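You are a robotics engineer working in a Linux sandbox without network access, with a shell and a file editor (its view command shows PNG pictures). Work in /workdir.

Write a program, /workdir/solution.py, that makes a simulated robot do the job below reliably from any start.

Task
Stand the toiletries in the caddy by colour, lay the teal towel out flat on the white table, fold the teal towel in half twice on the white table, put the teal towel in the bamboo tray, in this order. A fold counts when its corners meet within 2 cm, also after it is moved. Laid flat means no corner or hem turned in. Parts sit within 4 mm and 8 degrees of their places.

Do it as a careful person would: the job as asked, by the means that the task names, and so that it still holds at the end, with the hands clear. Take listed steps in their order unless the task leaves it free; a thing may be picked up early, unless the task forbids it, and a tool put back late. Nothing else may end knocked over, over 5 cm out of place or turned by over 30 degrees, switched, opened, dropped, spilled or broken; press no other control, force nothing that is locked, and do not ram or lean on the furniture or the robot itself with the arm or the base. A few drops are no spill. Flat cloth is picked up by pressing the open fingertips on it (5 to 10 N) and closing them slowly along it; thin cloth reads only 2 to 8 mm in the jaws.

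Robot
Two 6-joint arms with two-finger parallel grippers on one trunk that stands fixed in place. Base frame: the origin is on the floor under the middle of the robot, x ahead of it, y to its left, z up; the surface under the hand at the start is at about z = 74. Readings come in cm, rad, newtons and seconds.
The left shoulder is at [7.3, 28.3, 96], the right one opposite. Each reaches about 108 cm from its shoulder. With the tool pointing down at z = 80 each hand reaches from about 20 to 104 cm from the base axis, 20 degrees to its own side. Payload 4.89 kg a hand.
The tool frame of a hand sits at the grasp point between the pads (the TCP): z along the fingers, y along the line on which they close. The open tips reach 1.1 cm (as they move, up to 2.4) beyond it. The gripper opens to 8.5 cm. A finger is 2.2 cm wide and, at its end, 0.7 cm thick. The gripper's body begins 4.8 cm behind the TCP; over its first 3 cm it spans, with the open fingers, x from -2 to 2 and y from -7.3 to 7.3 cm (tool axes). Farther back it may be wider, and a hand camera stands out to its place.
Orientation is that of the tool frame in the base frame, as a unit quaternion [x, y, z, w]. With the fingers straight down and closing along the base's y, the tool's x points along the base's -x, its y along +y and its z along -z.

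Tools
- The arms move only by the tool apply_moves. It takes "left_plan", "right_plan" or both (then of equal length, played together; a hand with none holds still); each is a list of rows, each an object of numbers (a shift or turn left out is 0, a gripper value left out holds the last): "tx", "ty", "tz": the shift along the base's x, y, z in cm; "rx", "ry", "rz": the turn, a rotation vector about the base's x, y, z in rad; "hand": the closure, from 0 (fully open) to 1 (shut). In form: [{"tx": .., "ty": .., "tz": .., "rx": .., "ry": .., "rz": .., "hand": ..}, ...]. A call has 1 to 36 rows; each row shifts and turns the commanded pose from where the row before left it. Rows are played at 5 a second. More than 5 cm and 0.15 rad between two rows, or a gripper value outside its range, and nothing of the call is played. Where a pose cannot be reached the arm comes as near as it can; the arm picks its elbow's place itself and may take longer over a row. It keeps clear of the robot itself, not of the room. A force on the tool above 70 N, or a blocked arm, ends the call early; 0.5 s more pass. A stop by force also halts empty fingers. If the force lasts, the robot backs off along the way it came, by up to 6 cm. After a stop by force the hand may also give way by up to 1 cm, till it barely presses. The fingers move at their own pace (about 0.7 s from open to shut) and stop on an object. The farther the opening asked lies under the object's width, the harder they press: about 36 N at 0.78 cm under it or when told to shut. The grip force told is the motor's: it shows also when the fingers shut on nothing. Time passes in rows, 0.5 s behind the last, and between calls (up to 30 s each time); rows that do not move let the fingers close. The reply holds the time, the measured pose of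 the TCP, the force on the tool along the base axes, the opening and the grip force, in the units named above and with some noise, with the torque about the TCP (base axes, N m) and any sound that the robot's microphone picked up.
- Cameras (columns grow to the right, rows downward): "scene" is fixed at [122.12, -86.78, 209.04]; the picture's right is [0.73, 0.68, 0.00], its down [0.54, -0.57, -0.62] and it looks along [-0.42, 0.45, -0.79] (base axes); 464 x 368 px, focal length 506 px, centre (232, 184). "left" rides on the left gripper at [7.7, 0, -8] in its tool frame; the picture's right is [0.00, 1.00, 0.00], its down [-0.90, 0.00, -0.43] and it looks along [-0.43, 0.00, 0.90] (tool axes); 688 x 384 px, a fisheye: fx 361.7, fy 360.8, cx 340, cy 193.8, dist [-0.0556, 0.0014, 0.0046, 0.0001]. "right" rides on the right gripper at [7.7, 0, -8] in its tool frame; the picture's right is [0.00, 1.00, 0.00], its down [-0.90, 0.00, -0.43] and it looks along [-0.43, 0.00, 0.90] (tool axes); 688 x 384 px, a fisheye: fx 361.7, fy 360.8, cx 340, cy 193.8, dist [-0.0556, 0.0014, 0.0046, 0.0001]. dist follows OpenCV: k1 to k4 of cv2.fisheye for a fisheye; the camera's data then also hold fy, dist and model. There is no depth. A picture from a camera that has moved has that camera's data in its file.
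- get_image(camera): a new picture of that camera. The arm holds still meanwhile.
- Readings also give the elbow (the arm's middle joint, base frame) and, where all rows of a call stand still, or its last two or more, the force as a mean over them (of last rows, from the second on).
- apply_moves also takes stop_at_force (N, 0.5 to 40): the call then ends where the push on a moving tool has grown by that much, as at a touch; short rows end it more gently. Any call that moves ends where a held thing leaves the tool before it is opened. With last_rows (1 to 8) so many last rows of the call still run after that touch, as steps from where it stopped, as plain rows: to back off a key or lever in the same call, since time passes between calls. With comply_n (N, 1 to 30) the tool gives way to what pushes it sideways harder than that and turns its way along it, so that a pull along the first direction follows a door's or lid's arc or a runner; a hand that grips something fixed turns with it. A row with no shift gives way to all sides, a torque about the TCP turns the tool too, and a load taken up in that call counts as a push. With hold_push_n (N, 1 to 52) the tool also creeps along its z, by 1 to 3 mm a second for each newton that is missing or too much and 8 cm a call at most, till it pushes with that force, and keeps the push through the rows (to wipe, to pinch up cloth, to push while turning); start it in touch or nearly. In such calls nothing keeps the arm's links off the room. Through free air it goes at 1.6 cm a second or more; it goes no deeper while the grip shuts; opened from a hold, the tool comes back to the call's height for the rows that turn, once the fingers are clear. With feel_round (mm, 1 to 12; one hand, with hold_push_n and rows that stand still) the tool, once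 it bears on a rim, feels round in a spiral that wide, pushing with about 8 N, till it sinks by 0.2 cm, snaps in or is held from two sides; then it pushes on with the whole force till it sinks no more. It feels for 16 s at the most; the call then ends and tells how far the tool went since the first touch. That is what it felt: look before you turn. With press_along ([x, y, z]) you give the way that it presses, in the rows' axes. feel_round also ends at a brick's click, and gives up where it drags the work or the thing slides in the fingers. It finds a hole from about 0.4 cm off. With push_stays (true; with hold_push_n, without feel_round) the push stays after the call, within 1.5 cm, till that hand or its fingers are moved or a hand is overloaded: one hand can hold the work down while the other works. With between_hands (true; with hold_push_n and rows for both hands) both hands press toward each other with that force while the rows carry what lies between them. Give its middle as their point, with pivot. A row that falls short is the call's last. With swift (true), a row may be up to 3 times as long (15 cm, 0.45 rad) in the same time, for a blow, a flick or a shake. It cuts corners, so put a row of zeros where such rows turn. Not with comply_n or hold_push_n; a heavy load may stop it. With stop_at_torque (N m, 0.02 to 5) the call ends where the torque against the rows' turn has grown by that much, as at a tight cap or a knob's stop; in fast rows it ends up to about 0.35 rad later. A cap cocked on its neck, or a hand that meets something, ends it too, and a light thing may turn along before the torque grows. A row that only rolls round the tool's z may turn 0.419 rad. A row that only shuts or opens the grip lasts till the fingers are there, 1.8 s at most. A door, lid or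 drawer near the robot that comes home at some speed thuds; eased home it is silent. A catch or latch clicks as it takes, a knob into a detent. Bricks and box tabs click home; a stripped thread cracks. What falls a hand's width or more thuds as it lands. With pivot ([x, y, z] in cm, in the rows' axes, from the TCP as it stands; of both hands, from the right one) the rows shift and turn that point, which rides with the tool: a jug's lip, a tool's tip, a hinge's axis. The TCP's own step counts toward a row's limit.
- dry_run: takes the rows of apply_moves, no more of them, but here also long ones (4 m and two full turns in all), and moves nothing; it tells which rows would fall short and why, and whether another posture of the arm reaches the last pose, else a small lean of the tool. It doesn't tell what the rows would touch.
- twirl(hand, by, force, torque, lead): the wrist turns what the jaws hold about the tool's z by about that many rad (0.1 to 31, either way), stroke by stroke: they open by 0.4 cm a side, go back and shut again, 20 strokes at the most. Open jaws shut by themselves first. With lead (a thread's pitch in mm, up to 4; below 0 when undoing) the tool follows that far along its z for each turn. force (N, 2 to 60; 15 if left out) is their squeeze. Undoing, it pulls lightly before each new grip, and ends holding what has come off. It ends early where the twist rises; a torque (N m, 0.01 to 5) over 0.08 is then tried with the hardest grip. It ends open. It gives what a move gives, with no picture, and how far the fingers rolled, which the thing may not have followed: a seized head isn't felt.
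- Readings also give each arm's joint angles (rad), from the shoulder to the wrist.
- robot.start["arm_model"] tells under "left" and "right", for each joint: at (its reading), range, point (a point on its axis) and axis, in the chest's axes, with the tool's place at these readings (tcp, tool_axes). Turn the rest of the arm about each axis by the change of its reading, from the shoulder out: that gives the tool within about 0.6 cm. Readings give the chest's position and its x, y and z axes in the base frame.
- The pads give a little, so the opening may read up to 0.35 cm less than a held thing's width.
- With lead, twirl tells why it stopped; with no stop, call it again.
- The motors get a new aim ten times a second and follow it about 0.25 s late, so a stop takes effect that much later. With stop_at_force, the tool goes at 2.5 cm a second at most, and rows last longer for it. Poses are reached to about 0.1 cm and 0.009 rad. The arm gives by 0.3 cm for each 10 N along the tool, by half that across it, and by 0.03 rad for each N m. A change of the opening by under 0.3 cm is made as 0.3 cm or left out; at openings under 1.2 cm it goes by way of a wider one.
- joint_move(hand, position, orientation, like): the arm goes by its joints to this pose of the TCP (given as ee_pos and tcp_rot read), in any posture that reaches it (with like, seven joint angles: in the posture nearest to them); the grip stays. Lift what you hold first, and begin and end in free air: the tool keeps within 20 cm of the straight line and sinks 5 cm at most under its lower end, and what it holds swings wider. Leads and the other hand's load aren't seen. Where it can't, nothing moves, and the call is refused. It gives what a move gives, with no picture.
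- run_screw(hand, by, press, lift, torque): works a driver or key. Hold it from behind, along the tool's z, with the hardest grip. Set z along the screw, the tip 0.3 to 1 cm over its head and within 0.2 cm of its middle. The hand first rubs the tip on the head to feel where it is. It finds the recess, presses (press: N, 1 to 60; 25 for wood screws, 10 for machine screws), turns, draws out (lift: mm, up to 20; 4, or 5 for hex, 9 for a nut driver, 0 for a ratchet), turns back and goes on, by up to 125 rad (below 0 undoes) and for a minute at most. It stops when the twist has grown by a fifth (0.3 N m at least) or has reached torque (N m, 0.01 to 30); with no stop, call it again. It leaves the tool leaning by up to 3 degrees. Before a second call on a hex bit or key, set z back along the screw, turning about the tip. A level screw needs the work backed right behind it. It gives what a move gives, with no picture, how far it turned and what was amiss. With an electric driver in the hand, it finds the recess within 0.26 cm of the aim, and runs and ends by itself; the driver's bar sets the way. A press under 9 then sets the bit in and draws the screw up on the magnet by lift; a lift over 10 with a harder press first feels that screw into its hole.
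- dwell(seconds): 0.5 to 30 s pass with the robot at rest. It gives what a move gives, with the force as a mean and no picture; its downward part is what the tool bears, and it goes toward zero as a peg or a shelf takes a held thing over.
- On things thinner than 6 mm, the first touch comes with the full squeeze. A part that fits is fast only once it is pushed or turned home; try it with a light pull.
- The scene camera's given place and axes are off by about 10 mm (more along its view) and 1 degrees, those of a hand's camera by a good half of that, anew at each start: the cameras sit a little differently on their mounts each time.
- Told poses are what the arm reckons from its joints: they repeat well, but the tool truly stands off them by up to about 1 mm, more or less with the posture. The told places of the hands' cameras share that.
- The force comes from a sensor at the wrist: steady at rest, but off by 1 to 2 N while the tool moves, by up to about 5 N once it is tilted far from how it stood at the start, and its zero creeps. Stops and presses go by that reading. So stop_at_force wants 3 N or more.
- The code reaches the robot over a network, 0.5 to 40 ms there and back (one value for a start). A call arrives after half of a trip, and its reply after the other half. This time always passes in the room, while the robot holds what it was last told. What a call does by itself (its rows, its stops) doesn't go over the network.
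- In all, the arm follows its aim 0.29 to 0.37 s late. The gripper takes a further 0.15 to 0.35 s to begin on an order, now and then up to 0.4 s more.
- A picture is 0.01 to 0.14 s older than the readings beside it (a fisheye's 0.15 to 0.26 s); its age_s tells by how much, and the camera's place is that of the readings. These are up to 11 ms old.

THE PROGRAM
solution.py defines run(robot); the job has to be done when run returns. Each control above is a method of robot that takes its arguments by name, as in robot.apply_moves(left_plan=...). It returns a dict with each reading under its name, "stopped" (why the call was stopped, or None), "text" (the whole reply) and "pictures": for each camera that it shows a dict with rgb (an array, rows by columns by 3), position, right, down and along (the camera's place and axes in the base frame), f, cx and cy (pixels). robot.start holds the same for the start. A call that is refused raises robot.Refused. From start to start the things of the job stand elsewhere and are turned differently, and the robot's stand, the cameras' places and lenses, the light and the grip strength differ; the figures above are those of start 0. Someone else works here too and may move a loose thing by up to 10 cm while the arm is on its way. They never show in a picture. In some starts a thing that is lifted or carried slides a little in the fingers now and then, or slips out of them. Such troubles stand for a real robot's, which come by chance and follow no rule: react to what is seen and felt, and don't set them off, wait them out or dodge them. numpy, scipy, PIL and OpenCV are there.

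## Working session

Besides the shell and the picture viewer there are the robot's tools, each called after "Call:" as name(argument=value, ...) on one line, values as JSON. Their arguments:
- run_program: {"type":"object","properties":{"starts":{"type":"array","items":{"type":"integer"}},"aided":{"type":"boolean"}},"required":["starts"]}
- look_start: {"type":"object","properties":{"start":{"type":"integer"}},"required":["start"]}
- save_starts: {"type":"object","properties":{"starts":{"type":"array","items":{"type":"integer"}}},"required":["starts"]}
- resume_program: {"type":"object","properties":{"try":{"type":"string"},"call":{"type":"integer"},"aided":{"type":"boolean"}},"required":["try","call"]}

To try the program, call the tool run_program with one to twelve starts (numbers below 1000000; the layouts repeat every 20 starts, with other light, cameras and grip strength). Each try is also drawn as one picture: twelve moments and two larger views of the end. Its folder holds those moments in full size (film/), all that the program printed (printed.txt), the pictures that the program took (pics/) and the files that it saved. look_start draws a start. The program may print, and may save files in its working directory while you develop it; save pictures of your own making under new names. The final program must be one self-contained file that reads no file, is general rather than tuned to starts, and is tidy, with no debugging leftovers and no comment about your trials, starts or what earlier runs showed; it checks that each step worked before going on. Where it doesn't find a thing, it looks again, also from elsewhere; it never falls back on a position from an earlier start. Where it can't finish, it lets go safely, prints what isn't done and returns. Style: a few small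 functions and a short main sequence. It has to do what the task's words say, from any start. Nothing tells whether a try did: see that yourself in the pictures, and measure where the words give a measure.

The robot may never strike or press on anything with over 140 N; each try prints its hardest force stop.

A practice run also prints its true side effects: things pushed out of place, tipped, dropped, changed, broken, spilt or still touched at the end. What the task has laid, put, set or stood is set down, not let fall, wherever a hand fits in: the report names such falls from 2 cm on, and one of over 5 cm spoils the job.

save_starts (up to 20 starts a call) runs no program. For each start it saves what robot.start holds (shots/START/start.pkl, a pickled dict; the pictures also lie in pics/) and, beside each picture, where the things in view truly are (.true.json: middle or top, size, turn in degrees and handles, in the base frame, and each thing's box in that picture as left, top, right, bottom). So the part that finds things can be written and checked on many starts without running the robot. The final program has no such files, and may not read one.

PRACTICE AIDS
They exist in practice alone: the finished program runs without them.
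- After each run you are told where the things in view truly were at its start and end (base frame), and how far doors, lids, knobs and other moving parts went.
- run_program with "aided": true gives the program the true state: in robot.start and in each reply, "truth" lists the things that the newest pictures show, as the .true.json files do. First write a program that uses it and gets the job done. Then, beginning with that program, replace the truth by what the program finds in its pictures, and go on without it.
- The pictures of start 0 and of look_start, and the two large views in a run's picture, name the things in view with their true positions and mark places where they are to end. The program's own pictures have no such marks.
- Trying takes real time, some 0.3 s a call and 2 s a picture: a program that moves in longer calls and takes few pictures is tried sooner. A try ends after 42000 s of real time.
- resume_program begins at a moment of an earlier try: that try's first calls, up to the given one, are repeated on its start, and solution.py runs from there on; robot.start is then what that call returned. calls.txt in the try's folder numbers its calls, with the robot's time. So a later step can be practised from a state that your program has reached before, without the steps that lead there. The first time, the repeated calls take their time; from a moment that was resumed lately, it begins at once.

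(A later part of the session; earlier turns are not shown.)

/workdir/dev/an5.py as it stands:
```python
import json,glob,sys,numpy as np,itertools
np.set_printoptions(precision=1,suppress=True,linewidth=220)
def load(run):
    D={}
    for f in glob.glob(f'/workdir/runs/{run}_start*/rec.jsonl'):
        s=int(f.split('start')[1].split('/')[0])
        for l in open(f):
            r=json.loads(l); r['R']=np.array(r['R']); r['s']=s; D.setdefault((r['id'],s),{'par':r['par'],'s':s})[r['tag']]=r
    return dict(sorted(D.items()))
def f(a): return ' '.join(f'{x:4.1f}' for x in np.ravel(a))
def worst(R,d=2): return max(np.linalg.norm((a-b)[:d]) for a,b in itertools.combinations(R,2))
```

Call:
run_program(starts=[52,53,54,55,56,57,58,59,60,61,62,63], aided=true)

```text
start 52: the program ran to its end; ended at 2229 s after 1456 calls; force stops 0; side effects: none; picture: runs/031_start52/film.png
truly, at the start (base frame, cm): caddy middle [41.6, 44.9, 75.8], turned -94.0 degrees; shampoo miniature middle [56.9, 37.8, 79.0], turned -107.0 degrees; shower gel miniature middle [69.2, 25.2, 78.6], turned -72.0 degrees; lotion miniature middle [43.2, 24.3, 78.4], turned 14.0 degrees; after-sun miniature middle [73.5, 46.3, 78.2], turned -161.0 degrees; wrapped soap middle [71.0, 18.6, 77.3], turned -175.0 degrees; teal towel middle [47.2, -4.0, 76.2], its own corners [[43.4, 6.6, 74.6], [39.3, -4.0, 74.4], [37.2, -15.6, 74.6], [48.4, 4.4, 78.3]], 28% lying open; white table top [65.0, 0.0, 74.0], turned -90.0 degrees; bamboo tray top [50.0, -37.5, 74.5], turned -90.0 degrees; bamboo tray middle [50.0, -37.5, 75.2], turned -90.0 degrees
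truly, at the end (base frame, cm): caddy middle [41.6, 44.9, 75.8], turned -94.0 degrees; shampoo miniature middle [42.2, 54.9, 79.8], turned -47.0 degrees; shower gel miniature middle [41.9, 49.9, 79.4], turned -12.0 degrees; lotion miniature middle [41.6, 44.9, 79.2], turned 73.0 degrees; after-sun miniature middle [41.2, 40.0, 79.0], turned -157.0 degrees; wrapped soap middle [40.9, 35.0, 78.1], turned -94.0 degrees; teal towel middle [48.7, -4.1, 75.3], its own corners [[43.4, 7.0, 74.3], [38.8, -1.4, 74.9], [37.3, 0.5, 74.4], [43.3, 8.1, 74.3]], 30% lying open; white table top [65.0, 0.0, 74.0], turned -90.0 degrees; bamboo tray top [50.0, -37.5, 74.5], turned -90.0 degrees

start 53: the program ran to its end; ended at 2252 s after 1265 calls; force stops 1, the hardest at 77 N; side effects: none; picture: runs/031_start53/film.png
truly, at the start (base frame, cm): caddy middle [37.6, 19.9, 75.8], turned 90.0 degrees; shampoo miniature middle [70.8, 22.2, 79.0], turned -5.0 degrees; shower gel miniature middle [54.2, 38.2, 78.6], turned 139.0 degrees; lotion miniature middle [54.2, 13.8, 78.4], turned 4.0 degrees; after-sun miniature middle [28.5, 25.1, 78.2], turned 3.0 degrees; wrapped soap middle [62.9, 14.2, 77.3], turned -7.0 degrees; teal towel middle [41.0, -12.7, 76.1], its own corners [[37.1, -1.3, 74.6], [32.9, -10.7, 74.6], [32.2, -26.5, 74.3], [41.3, -4.1, 80.0]], 27% lying open; white table top [60.0, -10.0, 74.0], turned -90.0 degrees; bamboo tray top [45.0, -47.5, 74.5], turned -90.0 degrees; round vase middle [85.0, 35.0, 81.6], turned -90.0 degrees; bamboo tray middle [45.0, -47.5, 75.2], turned -90.0 degrees
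truly, at the end (base frame, cm): caddy middle [37.6, 19.9, 75.8], turned 90.0 degrees; shampoo miniature middle [37.6, 9.9, 79.8], turned -5.0 degrees; shower gel miniature middle [37.6, 15.0, 79.4], turned 139.0 degrees; lotion miniature middle [37.6, 19.9, 79.2], turned 4.0 degrees; after-sun miniature middle [37.6, 25.0, 79.0], turned 3.0 degrees; wrapped soap middle [37.6, 30.0, 78.1], turned -90.0 degrees; teal towel middle [52.0, -11.2, 75.3], its own corners [[45.2, -0.5, 74.9], [48.9, 1.6, 74.4], [47.8, 0.7, 74.3], [62.4, -12.7, 74.3]], 30% lying open; white table top [60.0, -10.0, 74.0], turned -90.0 degrees; bamboo tray top [45.0, -47.5, 74.5], turned -90.0 degrees

start 54: the program ran to its end; ended at 2078 s after 1150 calls; force stops 0; side effects: none; picture: runs/031_start54/film.png
truly, at the start (base frame, cm): caddy middle [38.6, 25.8, 75.8], turned -98.0 degrees; shampoo miniature middle [49.2, 46.4, 79.0], turned 36.0 degrees; shower gel miniature middle [63.6, 18.8, 78.6], turned -164.0 degrees; lotion miniature middle [52.3, 23.4, 78.4], turned 63.0 degrees; after-sun miniature middle [50.7, 29.2, 78.2], turned -147.0 degrees; wrapped soap middle [71.9, 40.4, 77.3], turned -139.0 degrees; teal towel middle [46.5, -10.5, 76.0], its own corners [[44.8, 0.8, 74.5], [38.9, -7.9, 74.7], [33.7, -19.9, 74.4], [48.7, -2.3, 80.0]], 28% lying open; white table top [65.0, -5.0, 74.0], turned -90.0 degrees; bamboo tray top [50.0, -42.5, 74.5], turned -90.0 degrees; bamboo tray middle [50.0, -42.5, 75.2], turned -90.0 degrees
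truly, at the end (base frame, cm): caddy middle [38.6, 25.8, 75.8], turned -98.0 degrees; shampoo miniature middle [40.1, 35.7, 79.8], turned 96.0 degrees; shower gel miniature middle [39.3, 30.7, 79.4], turned -105.0 degrees; lotion miniature middle [38.6, 25.8, 79.2], turned 123.0 degrees; after-sun miniature middle [38.0, 20.9, 79.0], turned -147.0 degrees; wrapped soap middle [37.1, 15.9, 78.1], turned -99.0 degrees; teal towel middle [49.6, -42.3, 75.8], its own corners [[58.3, -50.2, 75.4], [59.5, -48.7, 75.7], [60.2, -47.5, 76.2], [60.1, -48.2, 75.1]], 27% lying open; white table top [65.0, -5.0, 74.0], turned -90.0 degrees; bamboo tray top [50.0, -42.5, 74.5], turned -90.0 degrees; bamboo tray middle [50.0, -42.5, 75.2], turned -90.0 degrees

start 55: the program ran to its end; ended at 2246 s after 1222 calls; force stops 0; side effects: none; picture: runs/031_start55/film.png
truly, at the start (base frame, cm): caddy middle [35.9, 23.6, 75.8], turned 73.0 degrees; shampoo miniature middle [43.0, 54.0, 79.0], turned -27.0 degrees; shower gel miniature middle [62.9, 21.8, 78.6], turned 152.0 degrees; lotion miniature middle [54.5, 48.1, 78.4], turned 148.0 degrees; after-sun miniature middle [63.9, 36.9, 78.2], turned -28.0 degrees; wrapped soap middle [48.6, 28.1, 77.3], turned -134.0 degrees; teal towel middle [42.4, -7.0, 76.1], its own corners [[43.0, 4.2, 74.3], [34.8, -3.6, 74.7], [28.5, -12.4, 74.3], [45.7, 0.1, 79.7]], 27% lying open; white table top [60.0, 0.0, 74.0], turned -90.0 degrees; bamboo tray top [45.0, -37.5, 74.5], turned -90.0 degrees; round vase middle [85.0, 45.0, 81.6], turned -90.0 degrees; bamboo tray middle [45.0, -37.5, 75.2], turned -90.0 degrees
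truly, at the end (base frame, cm): caddy middle [35.9, 23.6, 75.8], turned 73.0 degrees; shampoo miniature middle [32.8, 14.0, 79.8], turned 13.0 degrees; shower gel miniature middle [34.5, 18.9, 79.4], turned -168.0 degrees; lotion miniature middle [36.0, 23.7, 79.2], turned -167.0 degrees; after-sun miniature middle [37.5, 28.4, 79.0], turned 32.0 degrees; wrapped soap middle [38.9, 33.2, 78.1], turned -108.0 degrees; teal towel middle [61.0, -0.8, 74.6], its own corners [[46.6, -9.0, 74.7], [74.2, -9.2, 75.2], [75.2, -11.9, 74.3], [47.5, -12.2, 74.7]], 57% lying open; white table top [60.0, 0.0, 74.0], turned -90.0 degrees; bamboo tray top [45.0, -37.5, 74.5], turned -90.0 degrees

start 56: the program ran to its end; ended at 2490 s after 1392 calls; force stops 0; side effects: none; picture: runs/031_start56/film.png
truly, at the start (base frame, cm): caddy middle [41.8, 47.5, 75.8], turned -91.0 degrees; shampoo miniature middle [77.9, 39.7, 79.0], turned 52.0 degrees; shower gel miniature middle [70.7, 54.0, 78.6], turned 146.0 degrees; lotion miniature middle [51.6, 29.8, 78.4], turned -58.0 degrees; after-sun miniature middle [33.8, 45.5, 78.2], turned 17.0 degrees; wrapped soap middle [50.2, 45.2, 77.3], turned 47.0 degrees; teal towel middle [49.8, 5.5, 76.3], its own corners [[45.8, 17.0, 74.5], [41.6, 7.5, 74.6], [41.2, -7.9, 74.9], [50.1, 14.2, 79.8]], 26% lying open; white table top [65.0, 5.0, 74.0], turned -90.0 degrees; bamboo tray top [50.0, -32.5, 74.5], turned -90.0 degrees; bamboo tray middle [50.0, -32.5, 75.2], turned -90.0 degrees
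truly, at the end (base frame, cm): caddy middle [41.8, 47.5, 75.8], turned -91.0 degrees; shampoo miniature middle [42.1, 57.5, 79.8], turned 50.0 degrees; shower gel miniature middle [42.0, 52.5, 79.4], turned -154.0 degrees; lotion miniature middle [41.8, 47.6, 79.2], turned 3.0 degrees; after-sun miniature middle [41.8, 42.5, 79.0], turned -13.0 degrees; wrapped soap middle [41.7, 37.6, 78.1], turned 88.0 degrees; teal towel middle [49.7, -32.3, 75.7], its own corners [[59.7, -23.9, 75.7], [59.9, -25.5, 74.8], [58.5, -25.3, 74.8], [59.8, -29.9, 76.6]], 28% lying open; white table top [65.0, 5.0, 74.0], turned -90.0 degrees; bamboo tray top [50.0, -32.5, 74.5], turned -90.0 degrees; bamboo tray middle [50.0, -32.5, 75.2], turned -90.0 degrees

start 57: the program ran to its end; ended at 2147 s after 1164 calls; force stops 0; side effects: none; picture: runs/031_start57/film.png
truly, at the start (base frame, cm): caddy middle [39.9, 25.9, 75.8], turned 76.0 degrees; shampoo miniature middle [62.0, 23.1, 79.0], turned 150.0 degrees; shower gel miniature middle [51.2, 21.9, 78.6], turned 76.0 degrees; lotion miniature middle [57.8, 39.2, 78.4], turned 145.0 degrees; after-sun miniature middle [36.5, 51.5, 78.2], turned 94.0 degrees; wrapped soap middle [69.8, 41.1, 77.3], turned -163.0 degrees; teal towel middle [45.8, -7.4, 76.1], its own corners [[41.9, 4.0, 74.6], [37.6, -5.4, 74.6], [36.6, -21.0, 74.3], [45.8, 1.1, 80.1]], 28% lying open; white table top [60.0, 0.0, 74.0], turned -90.0 degrees; bamboo tray top [45.0, -37.5, 74.5], turned -90.0 degrees; round vase middle [85.0, 45.0, 81.6], turned -90.0 degrees; bamboo tray middle [45.0, -37.5, 75.2], turned -90.0 degrees
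truly, at the end (base frame, cm): caddy middle [39.9, 25.9, 75.8], turned 76.0 degrees; shampoo miniature middle [37.3, 16.2, 79.8], turned -150.0 degrees; shower gel miniature middle [38.5, 21.1, 79.4], turned 137.0 degrees; lotion miniature middle [39.9, 26.0, 79.2], turned -169.0 degrees; after-sun miniature middle [41.1, 30.8, 79.0], turned 154.0 degrees; wrapped soap middle [42.3, 35.6, 78.1], turned -105.0 degrees; teal towel middle [48.5, -2.7, 75.3], its own corners [[45.0, 10.0, 74.8], [43.8, 8.8, 75.3], [58.4, -5.1, 75.3], [44.5, 9.3, 74.4]], 29% lying open; white table top [60.0, 0.0, 74.0], turned -90.0 degrees; bamboo tray top [45.0, -37.5, 74.5], turned -90.0 degrees

start 58: the program ran to its end; ended at 2460 s after 1397 calls; force stops 0; side effects: none; picture: runs/031_start58/film.png
truly, at the start (base frame, cm): caddy middle [45.3, 37.3, 75.8], turned 89.0 degrees; shampoo miniature middle [63.8, 43.8, 79.0], turned -124.0 degrees; shower gel miniature middle [62.3, 27.2, 78.6], turned 53.0 degrees; lotion miniature middle [68.7, 8.4, 78.4], turned -4.0 degrees; after-sun miniature middle [41.3, 17.1, 78.2], turned 111.0 degrees; wrapped soap middle [74.8, 24.5, 77.3], turned -31.0 degrees; teal towel middle [49.2, -9.2, 76.1], its own corners [[43.7, 0.8, 74.5], [41.0, -10.1, 74.5], [40.0, -21.0, 74.6], [45.9, -1.0, 79.2]], 28% lying open; white table top [65.0, -5.0, 74.0], turned -90.0 degrees; bamboo tray top [50.0, -42.5, 74.5], turned -90.0 degrees; round vase middle [90.0, 40.0, 81.6], turned -90.0 degrees; bamboo tray middle [50.0, -42.5, 75.2], turned -90.0 degrees
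truly, at the end (base frame, cm): caddy middle [45.3, 37.3, 75.8], turned 89.0 degrees; shampoo miniature middle [45.1, 27.4, 79.8], turned -132.0 degrees; shower gel miniature middle [45.2, 32.3, 79.4], turned 113.0 degrees; lotion miniature middle [45.3, 37.3, 79.2], turned 57.0 degrees; after-sun miniature middle [45.5, 42.3, 79.0], turned 115.0 degrees; wrapped soap middle [45.4, 47.2, 78.1], turned -91.0 degrees; teal towel middle [49.2, -41.7, 75.9], its own corners [[59.2, -35.2, 76.5], [58.8, -35.6, 77.4], [59.7, -37.0, 78.1], [58.8, -36.5, 74.8]], 27% lying open; white table top [65.0, -5.0, 74.0], turned -90.0 degrees; bamboo tray top [50.0, -42.5, 74.5], turned -90.0 degrees; bamboo tray middle [50.0, -42.5, 75.2], turned -90.0 degrees

start 59: the program ran to its end; ended at 2748 s after 1508 calls; force stops 0; side effects: none; picture: runs/031_start59/film.png
truly, at the start (base frame, cm): caddy middle [36.2, 18.3, 75.8], turned 101.0 degrees; shampoo miniature middle [67.4, 18.5, 79.0], turned 14.0 degrees; shower gel miniature middle [33.1, 35.6, 78.6], turned 6.0 degrees; lotion miniature middle [38.4, 42.8, 78.4], turned 138.0 degrees; after-sun miniature middle [70.0, 11.6, 78.2], turned -110.0 degrees; wrapped soap middle [48.5, 31.6, 77.3], turned -83.0 degrees; teal towel middle [41.1, -14.2, 76.1], its own corners [[38.1, -2.3, 74.6], [33.4, -11.2, 74.7], [27.9, -25.6, 74.3], [42.5, -6.1, 80.1]], 28% lying open; white table top [60.0, -10.0, 74.0], turned -90.0 degrees; bamboo tray top [45.0, -47.5, 74.5], turned -90.0 degrees; round vase middle [85.0, 35.0, 81.6], turned -90.0 degrees; bamboo tray middle [45.0, -47.5, 75.2], turned -90.0 degrees
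truly, at the end (base frame, cm): caddy middle [36.2, 18.3, 75.8], turned 101.0 degrees; shampoo miniature middle [38.0, 8.5, 79.8], turned 14.0 degrees; shower gel miniature middle [37.1, 13.5, 79.4], turned 6.0 degrees; lotion miniature middle [36.1, 18.3, 79.2], turned 138.0 degrees; after-sun miniature middle [35.2, 23.2, 79.0], turned -110.0 degrees; wrapped soap middle [34.2, 28.1, 78.1], turned -79.0 degrees; teal towel middle [44.2, -48.5, 75.7], its own corners [[53.9, -54.0, 74.8], [55.5, -51.8, 76.4], [55.6, -53.9, 75.7], [54.2, -54.0, 75.4]], 27% lying open; white table top [60.0, -10.0, 74.0], turned -90.0 degrees; bamboo tray top [45.0, -47.5, 74.5], turned -90.0 degrees; bamboo tray middle [45.0, -47.5, 75.2], turned -90.0 degrees

start 60: the program ran to its end; ended at 2273 s after 1337 calls; force stops 0; side effects: none; picture: runs/031_start60/film.png
truly, at the start (base frame, cm): caddy middle [53.5, 26.5, 75.8], turned -87.0 degrees; shampoo miniature middle [44.2, 26.5, 79.0], turned -8.0 degrees; shower gel miniature middle [38.0, 17.0, 78.6], turned -147.0 degrees; lotion miniature middle [75.9, 38.1, 78.4], turned -94.0 degrees; after-sun miniature middle [61.9, 33.8, 78.2], turned 87.0 degrees; wrapped soap middle [68.6, 44.4, 77.3], turned 148.0 degrees; teal towel middle [53.4, -20.9, 76.0], its own corners [[47.6, -11.0, 74.5], [45.4, -21.9, 74.6], [45.0, -33.8, 74.7], [49.4, -13.0, 79.0]], 28% lying open; white table top [70.0, -10.0, 74.0], turned -90.0 degrees; bamboo tray top [55.0, -47.5, 74.5], turned -90.0 degrees; bamboo tray middle [55.0, -47.5, 75.2], turned -90.0 degrees; round vase middle [95.0, 35.0, 81.6], turned -90.0 degrees
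truly, at the end (base frame, cm): caddy middle [53.5, 26.5, 75.8], turned -87.0 degrees; shampoo miniature middle [53.0, 36.5, 79.8], turned -7.0 degrees; shower gel miniature middle [53.2, 31.5, 79.4], turned -146.0 degrees; lotion miniature middle [53.6, 26.5, 79.2], turned -60.0 degrees; after-sun miniature middle [53.8, 21.4, 79.0], turned 87.0 degrees; wrapped soap middle [54.0, 16.5, 78.1], turned -87.0 degrees; teal towel middle [54.6, -10.6, 75.0], its own corners [[43.4, -18.5, 76.5], [44.5, -20.4, 74.8], [43.8, -20.0, 74.4], [71.6, -19.4, 75.0]], 44% lying open; white table top [70.0, -10.0, 74.0], turned -90.0 degrees; bamboo tray top [55.2, -48.4, 74.5], turned -88.0 degrees

start 61: the program ran to its end; ended at 2540 s after 1299 calls; force stops 0; side effects: none; picture: runs/031_start61/film.png
truly, at the start (base frame, cm): caddy middle [34.2, 19.7, 75.8], turned -91.0 degrees; shampoo miniature middle [64.4, 23.7, 79.0], turned 173.0 degrees; shower gel miniature middle [54.0, 11.5, 78.6], turned -138.0 degrees; lotion miniature middle [48.0, 21.2, 78.4], turned 62.0 degrees; after-sun miniature middle [63.2, 41.1, 78.2], turned 49.0 degrees; wrapped soap middle [54.4, 24.6, 77.3], turned 26.0 degrees; teal towel middle [36.4, -13.0, 75.9], its own corners [[33.9, -2.1, 74.5], [28.9, -11.0, 74.5], [25.1, -24.7, 74.6], [38.5, -4.5, 80.1]], 29% lying open; white table top [55.0, -10.0, 74.0], turned -90.0 degrees; bamboo tray top [40.0, -47.5, 74.5], turned -90.0 degrees; round vase middle [80.0, 35.0, 81.6], turned -90.0 degrees
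truly, at the end (base frame, cm): caddy middle [34.2, 19.7, 75.8], turned -91.0 degrees; shampoo miniature middle [34.3, 29.6, 79.8], turned 172.0 degrees; shower gel miniature middle [34.2, 24.7, 79.4], turned -78.0 degrees; lotion miniature middle [34.2, 19.7, 79.2], turned 62.0 degrees; after-sun miniature middle [34.1, 14.8, 79.0], turned -56.0 degrees; wrapped soap middle [34.0, 9.6, 78.1], turned 90.0 degrees; teal towel middle [53.5, -12.3, 74.6], its own corners [[67.8, -20.3, 75.1], [39.9, -21.2, 75.0], [39.5, -23.3, 74.6], [67.1, -23.3, 74.9]], 54% lying open; white table top [55.0, -10.0, 74.0], turned -90.0 degrees; bamboo tray top [40.0, -47.5, 74.5], turned -90.0 degrees

start 62: the program ran to its end; ended at 2171 s after 1208 calls; force stops 0; side effects: none; picture: runs/031_start62/film.png
truly, at the start (base frame, cm): caddy middle [44.2, 20.3, 75.8], turned 98.0 degrees; shampoo miniature middle [65.4, 16.1, 79.0], turned -45.0 degrees; shower gel miniature middle [70.0, 40.9, 78.6], turned 157.0 degrees; lotion miniature middle [46.0, 39.8, 78.4], turned 160.0 degrees; after-sun miniature middle [63.5, 31.2, 78.2], turned -31.0 degrees; wrapped soap middle [69.6, 24.4, 77.3], turned 23.0 degrees; teal towel middle [48.5, -7.3, 76.1], its own corners [[44.6, 4.2, 74.6], [40.4, -5.2, 74.6], [39.0, -21.0, 74.3], [48.9, 1.2, 80.0]], 27% lying open; white table top [65.0, -5.0, 74.0], turned -90.0 degrees; bamboo tray top [50.0, -42.5, 74.5], turned -90.0 degrees; round vase middle [90.0, 40.0, 81.6], turned -90.0 degrees
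truly, at the end (base frame, cm): caddy middle [44.2, 20.2, 75.8], turned 98.0 degrees; shampoo miniature middle [45.5, 10.4, 79.8], turned -45.0 degrees; shower gel miniature middle [44.9, 15.2, 79.4], turned 157.0 degrees; lotion miniature middle [44.2, 20.2, 79.2], turned 160.0 degrees; after-sun miniature middle [43.5, 25.2, 79.0], turned -31.0 degrees; teal towel middle [68.9, -6.7, 74.3], its own corners [[74.2, -30.5, 74.4], [93.2, -10.9, 74.3], [63.9, 17.4, 74.4], [47.0, -2.7, 75.4]], 100% lying open; white table top [65.0, -5.0, 74.0], turned -90.0 degrees; bamboo tray top [50.0, -42.5, 74.5], turned -90.0 degrees; round vase middle [90.0, 40.0, 81.6], turned -90.0 degrees

start 63: the program ran to its end; ended at 2289 s after 1309 calls; force stops 0; side effects: none; picture: runs/031_start63/film.png
truly, at the start (base frame, cm): caddy middle [31.3, 33.1, 75.8], turned -94.0 degrees; shampoo miniature middle [39.9, 31.1, 79.0], turned 78.0 degrees; shower gel miniature middle [39.6, 21.0, 78.6], turned -76.0 degrees; lotion miniature middle [44.7, 41.4, 78.4], turned 16.0 degrees; after-sun miniature middle [60.2, 23.8, 78.2], turned -50.0 degrees; wrapped soap middle [46.5, 34.1, 77.3], turned 143.0 degrees; teal towel middle [36.4, -10.7, 76.0], its own corners [[33.3, 0.6, 74.5], [28.5, -8.8, 74.7], [24.1, -21.8, 74.7], [37.1, -2.4, 79.8]], 30% lying open; white table top [55.0, -5.0, 74.0], turned -90.0 degrees; bamboo tray top [40.0, -42.5, 74.5], turned -90.0 degrees; round vase middle [80.0, 40.0, 81.6], turned -90.0 degrees; bamboo tray middle [40.0, -42.5, 75.2], turned -90.0 degrees
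truly, at the end (base frame, cm): caddy middle [31.3, 33.1, 75.8], turned -94.0 degrees; shampoo miniature middle [32.1, 43.1, 79.8], turned 138.0 degrees; shower gel miniature middle [31.8, 38.2, 79.4], turned -17.0 degrees; lotion miniature middle [31.3, 33.2, 79.2], turned 75.0 degrees; after-sun miniature middle [31.0, 28.1, 79.0], turned -51.0 degrees; wrapped soap middle [30.6, 23.2, 78.1], turned 86.0 degrees; teal towel middle [40.2, -43.5, 75.6], its own corners [[51.1, -49.2, 75.8], [50.8, -49.2, 75.3], [50.0, -49.3, 74.8], [51.3, -45.9, 76.3]], 27% lying open; white table top [55.0, -5.0, 74.0], turned -90.0 degrees; bamboo tray top [40.0, -42.5, 74.5], turned -90.0 degrees; bamboo tray middle [40.0, -42.5, 75.2], turned -90.0 degrees
```

```bash
cd /workdir; cat > dev/an8.py <<'E'
import sys; sys.path.insert(0,'/workdir/dev')
from an5 import *
D=load(sys.argv[1]); what=sys.argv[2]
def g(a): return ' '.join(f'{x:.1f}' for x in np.ravel(a))
def b1(r): R=r['R']; return g((R[1]-R[0])[:2])+'|'+g((R[3]-R[2])[:2])
def b2(r): R=r['R']; return g(R[1:,0])+'|'+g(R[1:,1])
L=[]
for (i,s),d in D.items():
    P=d['par']; k=lambda *a: [P[x] for x in a]
    if what=='1' and '1down' in d: L.append((k('shift1','pre'),i,'ex',d['1before']['extra'],'w',g(d['1up']['w']),b1(d['1down']),'END',b1(d['1done'])))
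    if what=='2' and '2down' in d:
        b=d['2before']['R']; pre=g([b[1,0]-b[0,0],b[1,1]-b[0,1],b[2,1]-b[3,1]])
        L.append((k('d2','gap2','shift2','inset2','open2'),i,d['2before']['roll'],'g',g(d['2pinched']['g']),'pre',pre,'END',b2(d['2done']),'z',g(d['2done']['R'][2:,2]),'W',g(worst(d['2done']['R'])),*(['PAT',b2(d['2pat'])] if '2pat' in d else [])))
    if what=='3' and '3done' in d: L.append((k('d3','aside','gap3','roll3'),i,*(['w',g(d['3pinched']['w']),g(d['3down']['w'])] if '3down' in d else []),b2(d['3before']),'END',b2(d['3done']),'z',g(d['3done']['R'][:,2]),'W',g([worst(d['3before']['R']),worst(d['3done']['R'])])))
for l in sorted(L): print(*l)
if what=='1': print([d['0done']['tries'] for d in D.values() if '0done' in d])
E
python dev/an8.py 031 1; python dev/an8.py 031 2; python dev/an8.py 031 3; grep -h -B1 "^[A-Za-z.]*Trouble\|Error\|!!" runs/031_*/log.txt | grep -v "^--" | cut -c1-200 | grep "Trouble:\|Error\|!!"
```

```text
[0.0, 0.8] 7 ex 9 w 0.5 0.8 -1.6 2.2|0.8 2.5 END -1.6 2.2|0.8 2.5
[0.0, 0.8] 18 ex 9 w 0.4 0.4 0.1 -0.2|0.5 -0.2 END 0.1 -0.2|0.5 -0.2
[0.0, 0.8] 22 ex 9 w 0.5 0.5 -2.1 -1.6|0.4 -1.8 END -2.1 -1.6|0.4 -1.8
[0.0, 0.8] 36 ex 9 w 0.5 0.4 1.2 0.2|1.1 0.3 END 1.1 0.2|1.1 0.3
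[0.0, 1.05] 5 ex 9 w 0.4 0.6 0.8 0.2|0.6 0.4 END 0.8 0.1|0.6 0.4
[0.0, 1.05] 10 ex 9 w 0.5 0.5 -2.0 -2.2|0.2 -2.4 END -2.1 -2.2|0.2 -2.4
[0.0, 1.05] 11 ex 9 w 0.5 0.5 0.9 0.5|1.3 0.6 END 0.9 0.5|1.3 0.5
[0.0, 1.05] 12 ex 9 w 0.6 0.5 1.0 0.0|0.8 0.0 END 1.0 0.0|0.8 0.0
[0.0, 1.05] 14 ex 9 w 0.6 0.4 0.8 0.0|1.0 0.5 END 0.8 0.0|1.0 0.5
[0.0, 1.05] 29 ex 9 w 0.6 0.6 0.7 -0.3|1.0 -0.2 END 0.7 -0.3|0.9 -0.1
[0.0, 1.05] 31 ex 9 w 0.4 0.4 0.8 -0.3|0.4 -0.4 END 0.8 -0.2|0.5 -0.4
[0.0, 1.05] 35 ex 9 w 0.5 0.5 0.4 -0.2|0.9 -0.4 END 0.3 -0.2|1.0 -0.4
[0.0, 1.05] 37 ex 9 w 0.4 0.4 0.8 -0.6|0.8 -0.3 END 0.8 -0.6|0.7 -0.3
[0.0, 1.05] 40 ex 9 w 0.4 0.4 0.8 -0.0|0.8 0.1 END 0.8 -0.0|0.9 0.1
[0.0, 1.05] 49 ex 9 w 0.4 0.4 1.1 -0.7|-0.3 -0.5 END 1.1 -0.7|-0.3 -0.5
[0.0, 1.05] 52 ex 9 w 0.4 0.4 1.2 -0.5|0.4 -0.4 END 1.1 -0.5|0.5 -0.4
[0.45, 0.8] 2 ex 9 w 0.4 0.6 -2.0 -1.6|0.7 -1.6 END -2.0 -1.6|0.7 -1.6
[0.45, 0.8] 20 ex 9 w 0.4 0.5 1.2 0.5|0.2 0.5 END 1.2 0.4|0.2 0.5
[0.45, 0.8] 25 ex 9 w 0.4 0.4 1.1 -0.3|0.8 -0.2 END 1.1 -0.3|0.9 -0.2
[0.45, 0.8] 27 ex 9 w 0.4 0.4 1.2 0.3|1.2 0.4 END 1.2 0.3|1.2 0.3
[0.45, 0.8] 43 ex 9 w 0.4 0.4 -2.8 1.9|-0.1 2.2 END -2.8 1.9|0.0 2.2
[0.45, 0.8] 47 ex 9 w 0.4 0.4 0.7 0.0|0.1 0.2 END 0.7 0.0|0.2 0.2
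[0.45, 1.05] 3 ex 9 w 0.4 0.4 0.5 0.5|0.8 0.5 END 0.5 0.5|0.9 0.6
[0.45, 1.05] 6 ex 9 w 0.5 0.4 0.7 0.6|1.4 0.8 END 0.7 0.6|1.4 0.8
[0.45, 1.05] 9 ex 9 w 0.4 0.4 1.1 0.5|-0.1 0.4 END 1.1 0.5|-0.1 0.4
[0.45, 1.05] 15 ex 9 w 0.4 0.4 1.2 0.7|0.3 0.6 END 1.2 0.7|0.3 0.6
[0.45, 1.05] 16 ex 9 w 0.4 0.6 1.0 -0.7|0.6 -0.6 END 1.1 -0.7|0.6 -0.6
[0.45, 1.05] 21 ex 9 w 0.6 0.5 -2.4 -1.6|-1.0 -1.4 END -2.4 -1.6|-1.0 -1.4
[0.45, 1.05] 26 ex 9 w 0.6 0.4 -0.2 1.9|-2.3 1.8 END -0.2 1.9|-2.3 1.8
[0.45, 1.05] 32 ex 9 w 0.4 0.4 -0.0 0.7|-0.7 0.2 END -0.0 0.7|-0.7 0.2
[0.45, 1.05] 42 ex 9 w 0.4 0.4 0.8 0.0|0.7 -0.3 END 0.8 0.0|0.7 -0.3
[0.45, 1.05] 54 ex 9 w 0.4 0.4 -1.3 0.9|-0.5 1.0 END -1.3 0.9|-0.6 1.0
[0.7, 0.8] 1 ex 9 w 0.4 0.5 -1.8 -1.0|0.2 -1.3 END -1.8 -1.0|0.2 -1.3
[0.7, 0.8] 8 ex 9 w 0.4 0.4 1.2 0.5|0.5 0.4 END 1.2 0.4|0.6 0.5
[0.7, 0.8] 17 ex 9 w 0.6 0.4 1.1 -0.2|0.7 -0.2 END 1.0 -0.3|0.7 -0.2
[0.7, 0.8] 28 ex 9 w 0.4 0.4 1.4 0.4|1.2 0.7 END 1.4 0.4|1.2 0.7
[0.7, 0.8] 30 ex 9 w 0.4 0.4 0.9 -0.1|0.5 -0.2 END 1.0 0.0|0.6 -0.2
[0.7, 1.05] 4 ex 9 w 0.6 0.4 1.3 -0.7|0.7 -0.6 END 1.2 -0.7|0.7 -0.6
[0.7, 1.05] 13 ex 9 w 0.4 0.4 0.0 -0.5|-0.4 -0.7 END 0.0 -0.5|-0.4 -0.8
[0.7, 1.05] 19 ex 9 w 0.4 0.4 -1.4 -0.2|-2.5 -0.4 END -1.4 -0.2|-2.4 -0.3
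[0.7, 1.05] 23 ex 9 w 0.5 0.6 -2.9 1.2|-0.2 1.3 END -2.9 1.2|-0.2 1.4
[0.7, 1.05] 24 ex 9 w 0.4 0.5 0.9 0.6|1.7 0.7 END 0.9 0.6|1.7 0.7
[0.7, 1.05] 33 ex 9 w 0.4 0.4 -2.7 -1.8|0.6 -1.7 END -2.7 -1.8|0.6 -1.7
[0.7, 1.05] 39 ex 9 w 0.4 0.4 -2.7 1.0|-3.2 0.9 END -2.7 1.0|-3.2 0.9
[0.7, 1.05] 44 ex 9 w 0.4 0.4 -1.6 -0.3|0.5 -0.7 END -1.6 -0.3|0.5 -0.7
[0.7, 1.05] 45 ex 9 w 0.4 0.4 -3.1 -0.6|-2.1 -0.4 END -3.0 -0.7|-2.1 -0.4
[0.7, 1.05] 55 ex 9 w 0.4 0.4 -0.6 0.3|-0.6 -0.2 END -0.6 0.3|-0.6 -0.2
[4, 6, 6, 5, 3, 3, 3, 3, 4, 4, 3, 9, 4, 8, 4, 4, 14, 4, 6, 4, 7, 8, 5, 5, 6, 5, 8, 4, 6, 4, 4, 8, 3, 7, 11, 3, 4, 4, 3, 4, 5, 14, 5, 4, 6, 5, 7]
[3.2, 0.9, 0.9, 2.0, 3.0] 25 0.8 g 15.7 5.1 pre -0.3 1.1 0.9 END -0.4 0.5 -18.5|1.1 0.9 -12.4 z 2.1 0.3 W 23.2
[3.2, 0.9, 0.9, 2.8, 3.0] 22 0.8 g 10.4 5.5 pre -1.8 0.4 -2.1 END -1.8 6.7 5.0|0.1 -22.2 -17.4 z 0.7 0.9 W 23.9
[3.2, 1.2, 0.9, 2.0, 3.0] 37 0.65 g 1.4 2.8 pre -0.6 0.8 0.7 END -0.6 0.8 -27.5|0.7 0.5 -2.3 z 2.4 0.5 W 28.4
[3.2, 1.2, 0.9, 2.0, 3.8] 3 0.5 g 8.6 7.8 pre 0.5 0.5 0.9 END 0.4 1.2 -0.3|0.5 -0.0 -0.9 z 2.9 2.8 W 1.8
[3.2, 1.2, 0.9, 2.0, 3.8] 8 0.8 g 10.6 1.7 pre 0.5 0.6 1.2 END 0.5 1.7 -3.3|0.6 0.6 0.2 z 2.1 2.1 W 5.0 PAT 0.5 1.7 -3.3|0.6 0.6 0.2
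[3.2, 1.2, 0.9, 2.0, 3.8] 44 0.8 g 9.5 5.9 pre -0.7 0.5 -1.6 END -0.7 0.4 -27.8|0.4 -1.5 -0.2 z 2.5 1.0 W 28.2
[3.2, 1.2, 0.9, 2.8, 3.8] 49 0.65 g 7.5 1.1 pre -0.7 1.1 -0.3 END -0.8 2.2 -17.6|1.2 -1.9 -9.1 z 0.9 0.3 W 21.1
[3.2, 1.2, 1.4, 2.0, 3.0] 6 0.8 g 1.0 1.7 pre 0.6 0.7 1.4 END 0.6 0.6 -0.7|0.6 0.8 -0.7 z 1.4 2.8 W 1.9
[3.2, 1.2, 1.4, 2.0, 3.0] 19 0.8 g 2.0 0.7 pre -0.1 -1.4 -2.4 END -0.2 0.3 -2.1|-1.4 -3.2 -0.1 z 2.4 1.5 W 3.9 PAT -0.2 0.4 -2.1|-1.3 -3.1 0.1
[3.2, 1.2, 1.4, 2.0, 3.8] 12 0.8 g 1.8 1.4 pre -0.0 0.8 1.0 END 0.1 0.1 -2.7|0.8 0.4 -0.3 z 2.1 2.2 W 3.0
[3.2, 1.2, 1.4, 2.0, 3.8] 28 0.8 g 9.9 1.1 pre 0.4 1.4 1.2 END 0.6 0.2 -1.6|1.2 0.3 -0.6 z 1.8 2.8 W 2.8
[3.2, 1.2, 1.4, 2.0, 3.8] 54 0.8 g 0.3 0.9 pre 0.9 -1.2 -0.5 END 1.0 0.6 -0.5|-1.1 -1.6 -1.1 z 1.4 2.1 W 1.7
[3.2, 1.2, 1.4, 2.8, 3.0] 36 0.8 g 7.5 2.2 pre 0.2 1.1 1.1 END 0.1 6.3 4.9|1.1 -6.3 -8.2 z 0.4 0.9 W 10.5
[3.2, 1.2, 1.4, 2.8, 3.8] 24 0.8 g 0.7 1.7 pre 0.6 0.9 1.7 END 0.6 -27.1 -27.6|1.0 0.8 -0.9 z 1.3 0.3 W 28.3
[4.0, 0.9, 0.9, 2.0, 3.0] 2 0.8 g 3.0 2.9 pre -1.6 0.7 -2.0 END -1.8 0.9 -2.5|0.6 -1.4 0.6 z 2.3 1.7 W 3.9 PAT -1.7 1.2 -2.4|0.6 -1.5 0.7
[4.0, 0.9, 1.4, 2.0, 3.0] 20 0.8 g 4.3 15.4 pre 0.5 0.2 1.2 END 0.6 2.2 1.0|0.2 0.0 -1.4 z 1.4 2.0 W 2.2
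[4.0, 0.9, 1.4, 2.8, 3.8] 9 0.8 g 4.2 9.4 pre 0.4 -0.1 1.1 END 0.5 1.7 -0.5|-0.1 -0.5 -0.8 z 1.3 2.0 W 2.2
[4.0, 0.9, 1.4, 2.8, 3.8] 35 0.8 g 13.3 7.4 pre -0.4 1.0 0.3 END -0.4 0.3 -1.6|0.9 1.2 0.6 z 0.8 2.5 W 2.0
[4.0, 1.2, 0.9, 2.0, 3.0] 40 0.8 g 6.5 8.6 pre -0.0 0.8 0.9 END -0.0 1.1 -0.6|0.8 -0.8 -1.7 z 2.4 3.1 W 2.6
[4.0, 1.2, 0.9, 2.0, 3.8] 15 0.8 g 3.1 8.5 pre 0.6 0.3 1.2 END 0.6 1.8 0.4|0.2 -0.7 -1.7 z 1.5 2.9 W 1.9
[4.0, 1.2, 0.9, 2.0, 3.8] 47 0.8 g 11.7 7.3 pre 0.2 0.2 0.7 END 0.0 0.3 -2.5|0.2 0.2 -0.1 z 1.4 2.2 W 2.8 PAT 0.0 0.3 -2.5|0.2 0.2 0.0
[4.0, 1.2, 0.9, 2.8, 3.0] 26 0.8 g 1.6 1.7 pre 1.7 -2.3 -0.2 END 1.8 0.6 -0.1|-2.3 -1.6 -2.0 z 1.4 2.3 W 3.0 PAT 1.8 0.6 -0.2|-2.3 -1.6 -1.8
[4.0, 1.2, 0.9, 2.8, 3.8] 5 0.65 g 11.1 7.6 pre 0.1 0.8 0.6 END 0.2 1.2 -0.4|0.8 0.5 -0.4 z 1.8 2.6 W 1.8
[4.0, 1.2, 0.9, 2.8, 3.8] 21 0.8 g 1.7 8.0 pre -1.4 -1.1 -2.5 END -1.1 -6.9 -12.3|-1.2 -7.2 -4.8 z 2.0 1.4 W 13.2
[4.0, 1.2, 0.9, 2.8, 3.8] 27 0.8 g 3.4 3.1 pre 0.3 1.2 1.3 END 0.3 1.3 -0.5|1.2 0.5 -0.3 z 2.3 2.7 W 1.9
[4.0, 1.2, 1.4, 2.0, 3.8] 52 0.8 g 8.4 9.8 pre -0.6 1.1 0.5 END -0.6 0.9 -5.0|1.1 0.8 -0.4 z 1.8 2.3 W 6.0
[4.0, 1.2, 1.4, 2.8, 3.8] 7 0.65 g 1.0 1.3 pre 2.3 -1.6 0.8 END 2.3 1.1 1.0|-1.7 -1.2 -2.0 z 1.3 3.1 W 2.8
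[4.0, 1.2, 1.4, 2.8, 3.8] 16 0.8 g 3.0 4.4 pre -0.7 1.1 0.6 END -0.7 0.2 -19.6|1.1 0.4 -9.0 z 1.8 0.4 W 21.9
[5.0, 0.9, 0.9, 2.8, 3.0] 30 0.8 g 10.5 14.4 pre -0.2 0.6 1.0 END -0.1 0.4 -2.9|0.5 0.2 -0.7 z 1.3 2.1 W 3.4
[5.0, 0.9, 0.9, 2.8, 3.8] 17 0.8 g 9.9 10.8 pre -0.4 1.0 0.7 END -0.3 0.7 -1.6|1.0 0.0 -0.4 z 1.8 2.9 W 2.4 PAT -0.4 0.7 -1.4|1.0 0.0 -0.4
[5.0, 0.9, 1.4, 2.0, 3.0] 31 0.65 g 15.6 18.4 pre -0.2 0.8 0.5 END -0.3 1.4 -0.4|0.8 -0.3 -1.0 z 1.9 2.7 W 2.0
[5.0, 0.9, 1.4, 2.0, 3.0] 55 0.8 g 11.2 20.4 pre -0.2 -0.6 -0.6 END -0.1 0.4 -1.5|-0.4 0.6 0.4 z 2.0 2.5 W 1.9
[5.0, 0.9, 1.4, 2.0, 3.8] 42 0.8 g 15.0 12.4 pre 0.0 0.8 0.7 END -0.1 1.6 -0.5|0.9 0.3 -0.3 z 1.5 3.1 W 2.2
[5.0, 0.9, 1.4, 2.8, 3.0] 11 0.8 g 5.7 5.6 pre 0.5 0.9 1.3 END 0.5 2.2 0.9|0.9 0.7 -1.3 z 1.3 2.6 W 2.3 PAT 0.5 2.2 1.1|0.9 0.7 -1.2
[5.0, 0.9, 1.4, 2.8, 3.0] 18 0.8 g 11.9 12.4 pre -0.2 0.1 0.5 END -0.1 1.5 -0.7|0.0 -0.2 -0.7 z 1.7 2.6 W 2.2
[5.0, 1.2, 0.9, 2.0, 3.0] 1 0.8 g 2.8 0.6 pre -1.3 0.2 -1.8 END -1.1 0.8 -1.6|0.3 -1.3 0.3 z 2.7 2.5 W 2.9
[5.0, 1.2, 0.9, 2.0, 3.0] 14 0.8 g 5.6 8.1 pre -0.0 0.8 1.0 END 0.1 0.6 -1.4|0.7 -0.5 -1.0 z 2.4 2.8 W 2.2
[5.0, 1.2, 0.9, 2.0, 3.0] 32 0.8 g 4.2 8.9 pre 0.2 -0.7 0.0 END 0.3 0.2 -2.5|-0.6 -0.6 -0.2 z 1.6 2.0 W 2.8
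[5.0, 1.2, 0.9, 2.8, 3.0] 13 0.65 g 3.4 10.4 pre -0.5 0.0 -0.4 END -0.5 0.9 -1.8|0.0 -0.5 -0.2 z 2.4 2.8 W 2.7
[5.0, 1.2, 0.9, 2.8, 3.8] 29 0.8 g 2.1 7.6 pre -0.3 0.7 0.9 END -0.3 0.6 -16.9|0.8 -0.7 -10.7 z 1.3 1.3 W 20.2
[5.0, 1.2, 1.4, 2.8, 3.0] 4 0.8 g 4.1 4.8 pre -0.7 1.2 0.7 END -0.8 1.2 -1.5|1.3 0.3 -0.4 z 1.1 2.8 W 2.8 PAT -0.7 1.3 -1.3|1.3 0.4 -0.4
[5.5, 2.5, 0.0, 0.8] 1 w 1.4 1.1 -1.1 0.8 -1.6|0.3 -1.3 0.3 END -0.8 1.7 -1.2|0.8 -0.6 1.2 z 0.8 1.4 2.1 2.8 W 2.9 3.4
[5.5, 2.5, 1.25, 0.5] 7 w 1.3 1.3 2.3 1.1 1.0|-1.7 -1.2 -2.0 END 3.0 2.1 2.1|14.9 14.7 14.4 z 0.9 0.8 1.4 2.2 W 2.8 15.2
[5.5, 2.5, 1.25, 0.5] 13 w 1.5 1.4 -0.5 0.9 -1.8|0.0 -0.5 -0.2 END -0.3 1.3 -1.5|0.3 -0.1 0.4 z 0.8 1.3 1.9 3.0 W 2.7 2.8
[5.5, 2.5, 1.25, 0.5] 20 w 1.4 1.3 0.6 2.2 1.0|0.2 0.0 -1.4 END -0.4 0.4 -1.1|3.3 3.4 2.8 z 0.8 0.8 1.3 2.0 W 2.2 3.4
[5.5, 2.5, 1.25, 0.8] 28 w 1.6 1.3 0.6 0.2 -1.6|1.2 0.3 -0.6 END 1.0 0.6 -1.0|1.2 1.0 0.3 z 0.8 0.8 1.5 3.3 W 2.8 2.1
[5.5, 2.5, 1.25, 0.8] 42 w 1.5 1.4 -0.1 1.6 -0.5|0.9 0.3 -0.3 END -0.1 1.4 -0.9|0.9 1.0 0.8 z 0.8 1.2 1.7 2.9 W 2.2 2.3
[5.5, 2.5, 1.25, 0.8] 54 w 1.4 1.4 1.0 0.6 -0.5|-1.1 -1.6 -1.1 END 1.3 0.9 -0.5|0.4 -0.0 0.9 z 0.8 2.5 3.4 4.1 W 1.7 1.9
[7.0, 0.0, 0.0, 0.5] 12 w 1.5 1.2 0.1 0.1 -2.7|0.8 0.4 -0.3 END 0.3 0.3 -2.1|0.5 0.3 -0.5 z 0.8 1.4 2.3 2.7 W 3.0 2.6
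[7.0, 0.0, 0.0, 0.5] 14 w 1.5 1.3 0.1 0.6 -1.4|0.7 -0.5 -1.0 END 0.8 1.4 -0.2|-0.5 -0.4 -0.4 z 0.8 0.8 3.3 3.6 W 2.2 1.6
[7.0, 0.0, 0.0, 0.5] 35 w 1.5 1.1 -0.4 0.3 -1.6|0.9 1.2 0.6 END 0.1 1.5 -0.7|0.9 0.8 1.2 z 0.8 1.3 1.3 2.6 W 2.0 2.2
[7.0, 0.0, 0.0, 0.8] 26 w 1.4 1.3 1.8 0.6 -0.2|-2.3 -1.6 -1.8 END 2.0 0.5 -0.7|-1.8 -0.6 0.1 z 1.1 1.4 1.7 2.2 W 3.0 3.3
[7.0, 0.0, 0.0, 0.8] 30 w 1.4 1.3 -0.1 0.4 -2.9|0.5 0.2 -0.7 END -0.1 0.4 -2.9|3.0 3.2 2.9 z 0.8 0.8 1.3 2.1 W 3.4 4.1
[7.0, 0.0, 1.25, 0.8] 5 w 1.7 1.5 0.2 1.2 -0.4|0.8 0.5 -0.4 END -0.1 1.0 -0.4|2.0 3.0 2.8 z 0.8 0.8 0.9 1.5 W 1.8 3.2
[7.0, 0.0, 1.25, 0.8] 6 w 1.6 1.4 0.6 0.6 -0.7|0.6 0.8 -0.7 END 1.1 1.6 0.2|-0.0 1.2 0.4 z 0.8 0.8 2.2 3.6 W 1.9 2.1
[7.0, 2.5, 0.0, 0.5] 2 w 1.6 1.1 -1.7 1.2 -2.4|0.6 -1.5 0.7 END -2.8 0.5 -4.0|1.1 -0.8 1.5 z 0.8 1.5 1.4 1.7 W 4.2 5.1
[7.0, 2.5, 0.0, 0.8] 3 w 1.6 1.4 0.4 1.2 -0.3|0.5 -0.0 -0.9 END -0.2 1.2 -0.5|5.5 6.0 5.3 z 0.8 0.8 1.6 2.5 W 1.8 6.1
[7.0, 2.5, 1.25, 0.5] 11 w 1.6 1.4 0.5 2.2 1.1|0.9 0.7 -1.2 END 0.7 2.1 1.1|2.6 2.7 1.7 z 0.8 0.8 1.3 3.3 W 2.3 3.4
[7.0, 2.5, 1.25, 0.5] 40 w 1.6 1.4 -0.0 1.1 -0.6|0.8 -0.8 -1.7 END 0.3 2.1 -0.0|0.8 -0.4 -0.4 z 0.8 1.3 2.1 3.2 W 2.6 2.2
[7.0, 2.5, 1.25, 0.8] 15 w 1.6 1.5 0.6 1.8 0.4|0.2 -0.7 -1.7 END 0.8 1.8 0.3|1.0 0.7 0.1 z 0.8 1.2 1.8 3.5 W 1.9 1.9
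[7.0, 2.5, 1.25, 0.8] 18 w 1.9 1.5 -0.1 1.5 -0.7|0.0 -0.2 -0.7 END 0.1 1.3 -1.0|0.3 0.7 0.8 z 0.8 1.3 1.9 2.6 W 2.2 2.3
[7.0, 2.5, 1.25, 0.8] 19 w 1.5 1.4 -0.2 0.4 -2.1|-1.3 -3.1 0.1 END 0.1 1.0 -2.0|-1.7 -3.0 0.6 z 1.2 1.3 2.5 1.7 W 4.1 4.8
[7.0, 2.5, 1.25, 0.8] 27 w 1.6 1.5 0.3 1.3 -0.5|1.2 0.5 -0.3 END 0.6 1.3 -0.6|0.9 0.8 0.6 z 0.8 1.2 1.8 2.8 W 1.9 1.9
[7.0, 2.5, 1.25, 0.8] 52 w 1.6 1.4 -0.6 0.9 -5.0|1.1 0.8 -0.4 END -0.2 1.4 -4.6|1.4 1.2 1.2 z 0.8 0.8 1.7 2.6 W 6.0 6.0
[7.0, 4.0, 0.0, 0.5] 9 w 1.8 1.4 0.5 1.7 -0.5|-0.1 -0.5 -0.8 END 0.5 1.0 -1.1|2.6 3.3 3.2 z 0.8 0.9 2.6 3.0 W 2.2 3.5
[7.0, 4.0, 0.0, 0.5] 55 w 1.4 1.3 -0.1 0.4 -1.5|-0.4 0.6 0.4 END -0.0 -0.2 -2.3|0.3 1.7 1.5 z 0.8 1.4 1.7 2.4 W 1.9 2.7
[7.0, 4.0, 0.0, 0.8] 8 w 1.4 1.1 0.5 1.7 -3.3|0.6 0.6 0.2 END -0.2 0.7 -4.8|1.1 2.0 2.2 z 0.8 1.0 1.0 2.0 W 5.0 5.5
[7.0, 4.0, 1.25, 0.5] 4 w 1.7 1.5 -0.7 1.3 -1.3|1.3 0.4 -0.4 END -0.3 1.2 -1.7|1.3 0.8 0.6 z 0.8 0.8 1.8 3.0 W 2.7 2.9
[7.0, 4.0, 1.25, 0.5] 32 w 1.5 1.4 0.3 0.2 -2.5|-0.6 -0.6 -0.2 END 0.2 -0.3 -3.4|0.6 0.8 1.0 z 0.8 1.4 1.9 2.2 W 2.8 3.6
[7.0, 4.0, 1.25, 0.8] 17 w 1.6 1.4 -0.4 0.7 -1.4|1.0 0.0 -0.4 END -0.7 0.9 -1.1|5.7 5.2 5.1 z 0.8 0.8 1.6 2.7 W 2.2 5.8
[7.0, 4.0, 1.25, 0.8] 31 w 1.4 1.3 -0.3 1.4 -0.4|0.8 -0.3 -1.0 END -1.8 0.8 -1.1|14.1 14.6 13.8 z 1.3 0.9 1.1 2.1 W 2.0 14.6
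[7.0, 4.0, 1.25, 0.8] 47 w 1.7 1.5 0.0 0.3 -2.5|0.2 0.2 0.0 END -0.1 -0.2 -3.5|0.8 1.1 1.1 z 0.8 1.3 1.8 2.3 W 2.8 3.6
263/424 !! stopped stopped in row 4 (left hand): the arm was blocked (hand on the other arm); the commanded pose is now the measured one
708/746 !! stopped stopped in row 2 (right hand): the held thing left the tool; the commanded pose is now the measured one
1444/2210 !! stopped stopped in row 4 (right hand): the held thing left the tool; the commanded pose is now the measured one
245/379 !! stopped stopped in row 12 (right hand): the force on the tool passed its limit at 77 N (the readings are from after the stop); the commanded pose is now the measured one
910/1626 !! stopped stopped in row 22 (left hand): the arm was blocked (forearm on something outside); the commanded pose is now the measured one
1066/1905 !! stopped stopped in row 12 (right hand): the held thing left the tool; the commanded pose is now the measured one
1253/2233 !! stopped stopped in row 4 (right hand): the held thing left the tool; the commanded pose is now the measured one
806/1469 !! stopped stopped in row 19 (left hand): the arm was blocked (forearm on something outside); the commanded pose is now the measured one
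289/477 !! stopped stopped in row 6 (left hand): the held thing left the tool; the commanded pose is now the measured one
664/1180 !! stopped stopped in row 21 (left hand): the arm was blocked (forearm on something outside); the commanded pose is now the measured one
1037/1904 !! stopped stopped in row 2 (left hand): the held thing left the tool; the commanded pose is now the measured one
206/315 !! stopped stopped in row 12 (left hand): the held thing left the tool; the commanded pose is now the measured one
1322/2361 !! stopped stopped in row 16 (right hand): the held thing left the tool; the commanded pose is now the measured one
407/694 !! stopped stopped in row 6 (right hand): the held thing left the tool; the commanded pose is now the measured one
691/1232 !! stopped stopped in row 22 (left hand): the arm was blocked (forearm on something outside); the commanded pose is now the measured one
144/196 !! stopped stopped in row 6 (left hand): the held thing left the tool; the commanded pose is now the measured one
248/362 !! stopped stopped in row 11 (left hand): the held thing left the tool; the commanded pose is now the measured one
1325/2254 !! stopped stopped in row 12 (left hand): the held thing left the tool; the commanded pose is now the measured one
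722/1296 !! stopped stopped in row 12 (right hand): the held thing left the tool; the commanded pose is now the measured one
692/1237 !! stopped stopped in row 4 (left hand): the held thing left the tool; the commanded pose is now the measured one
```

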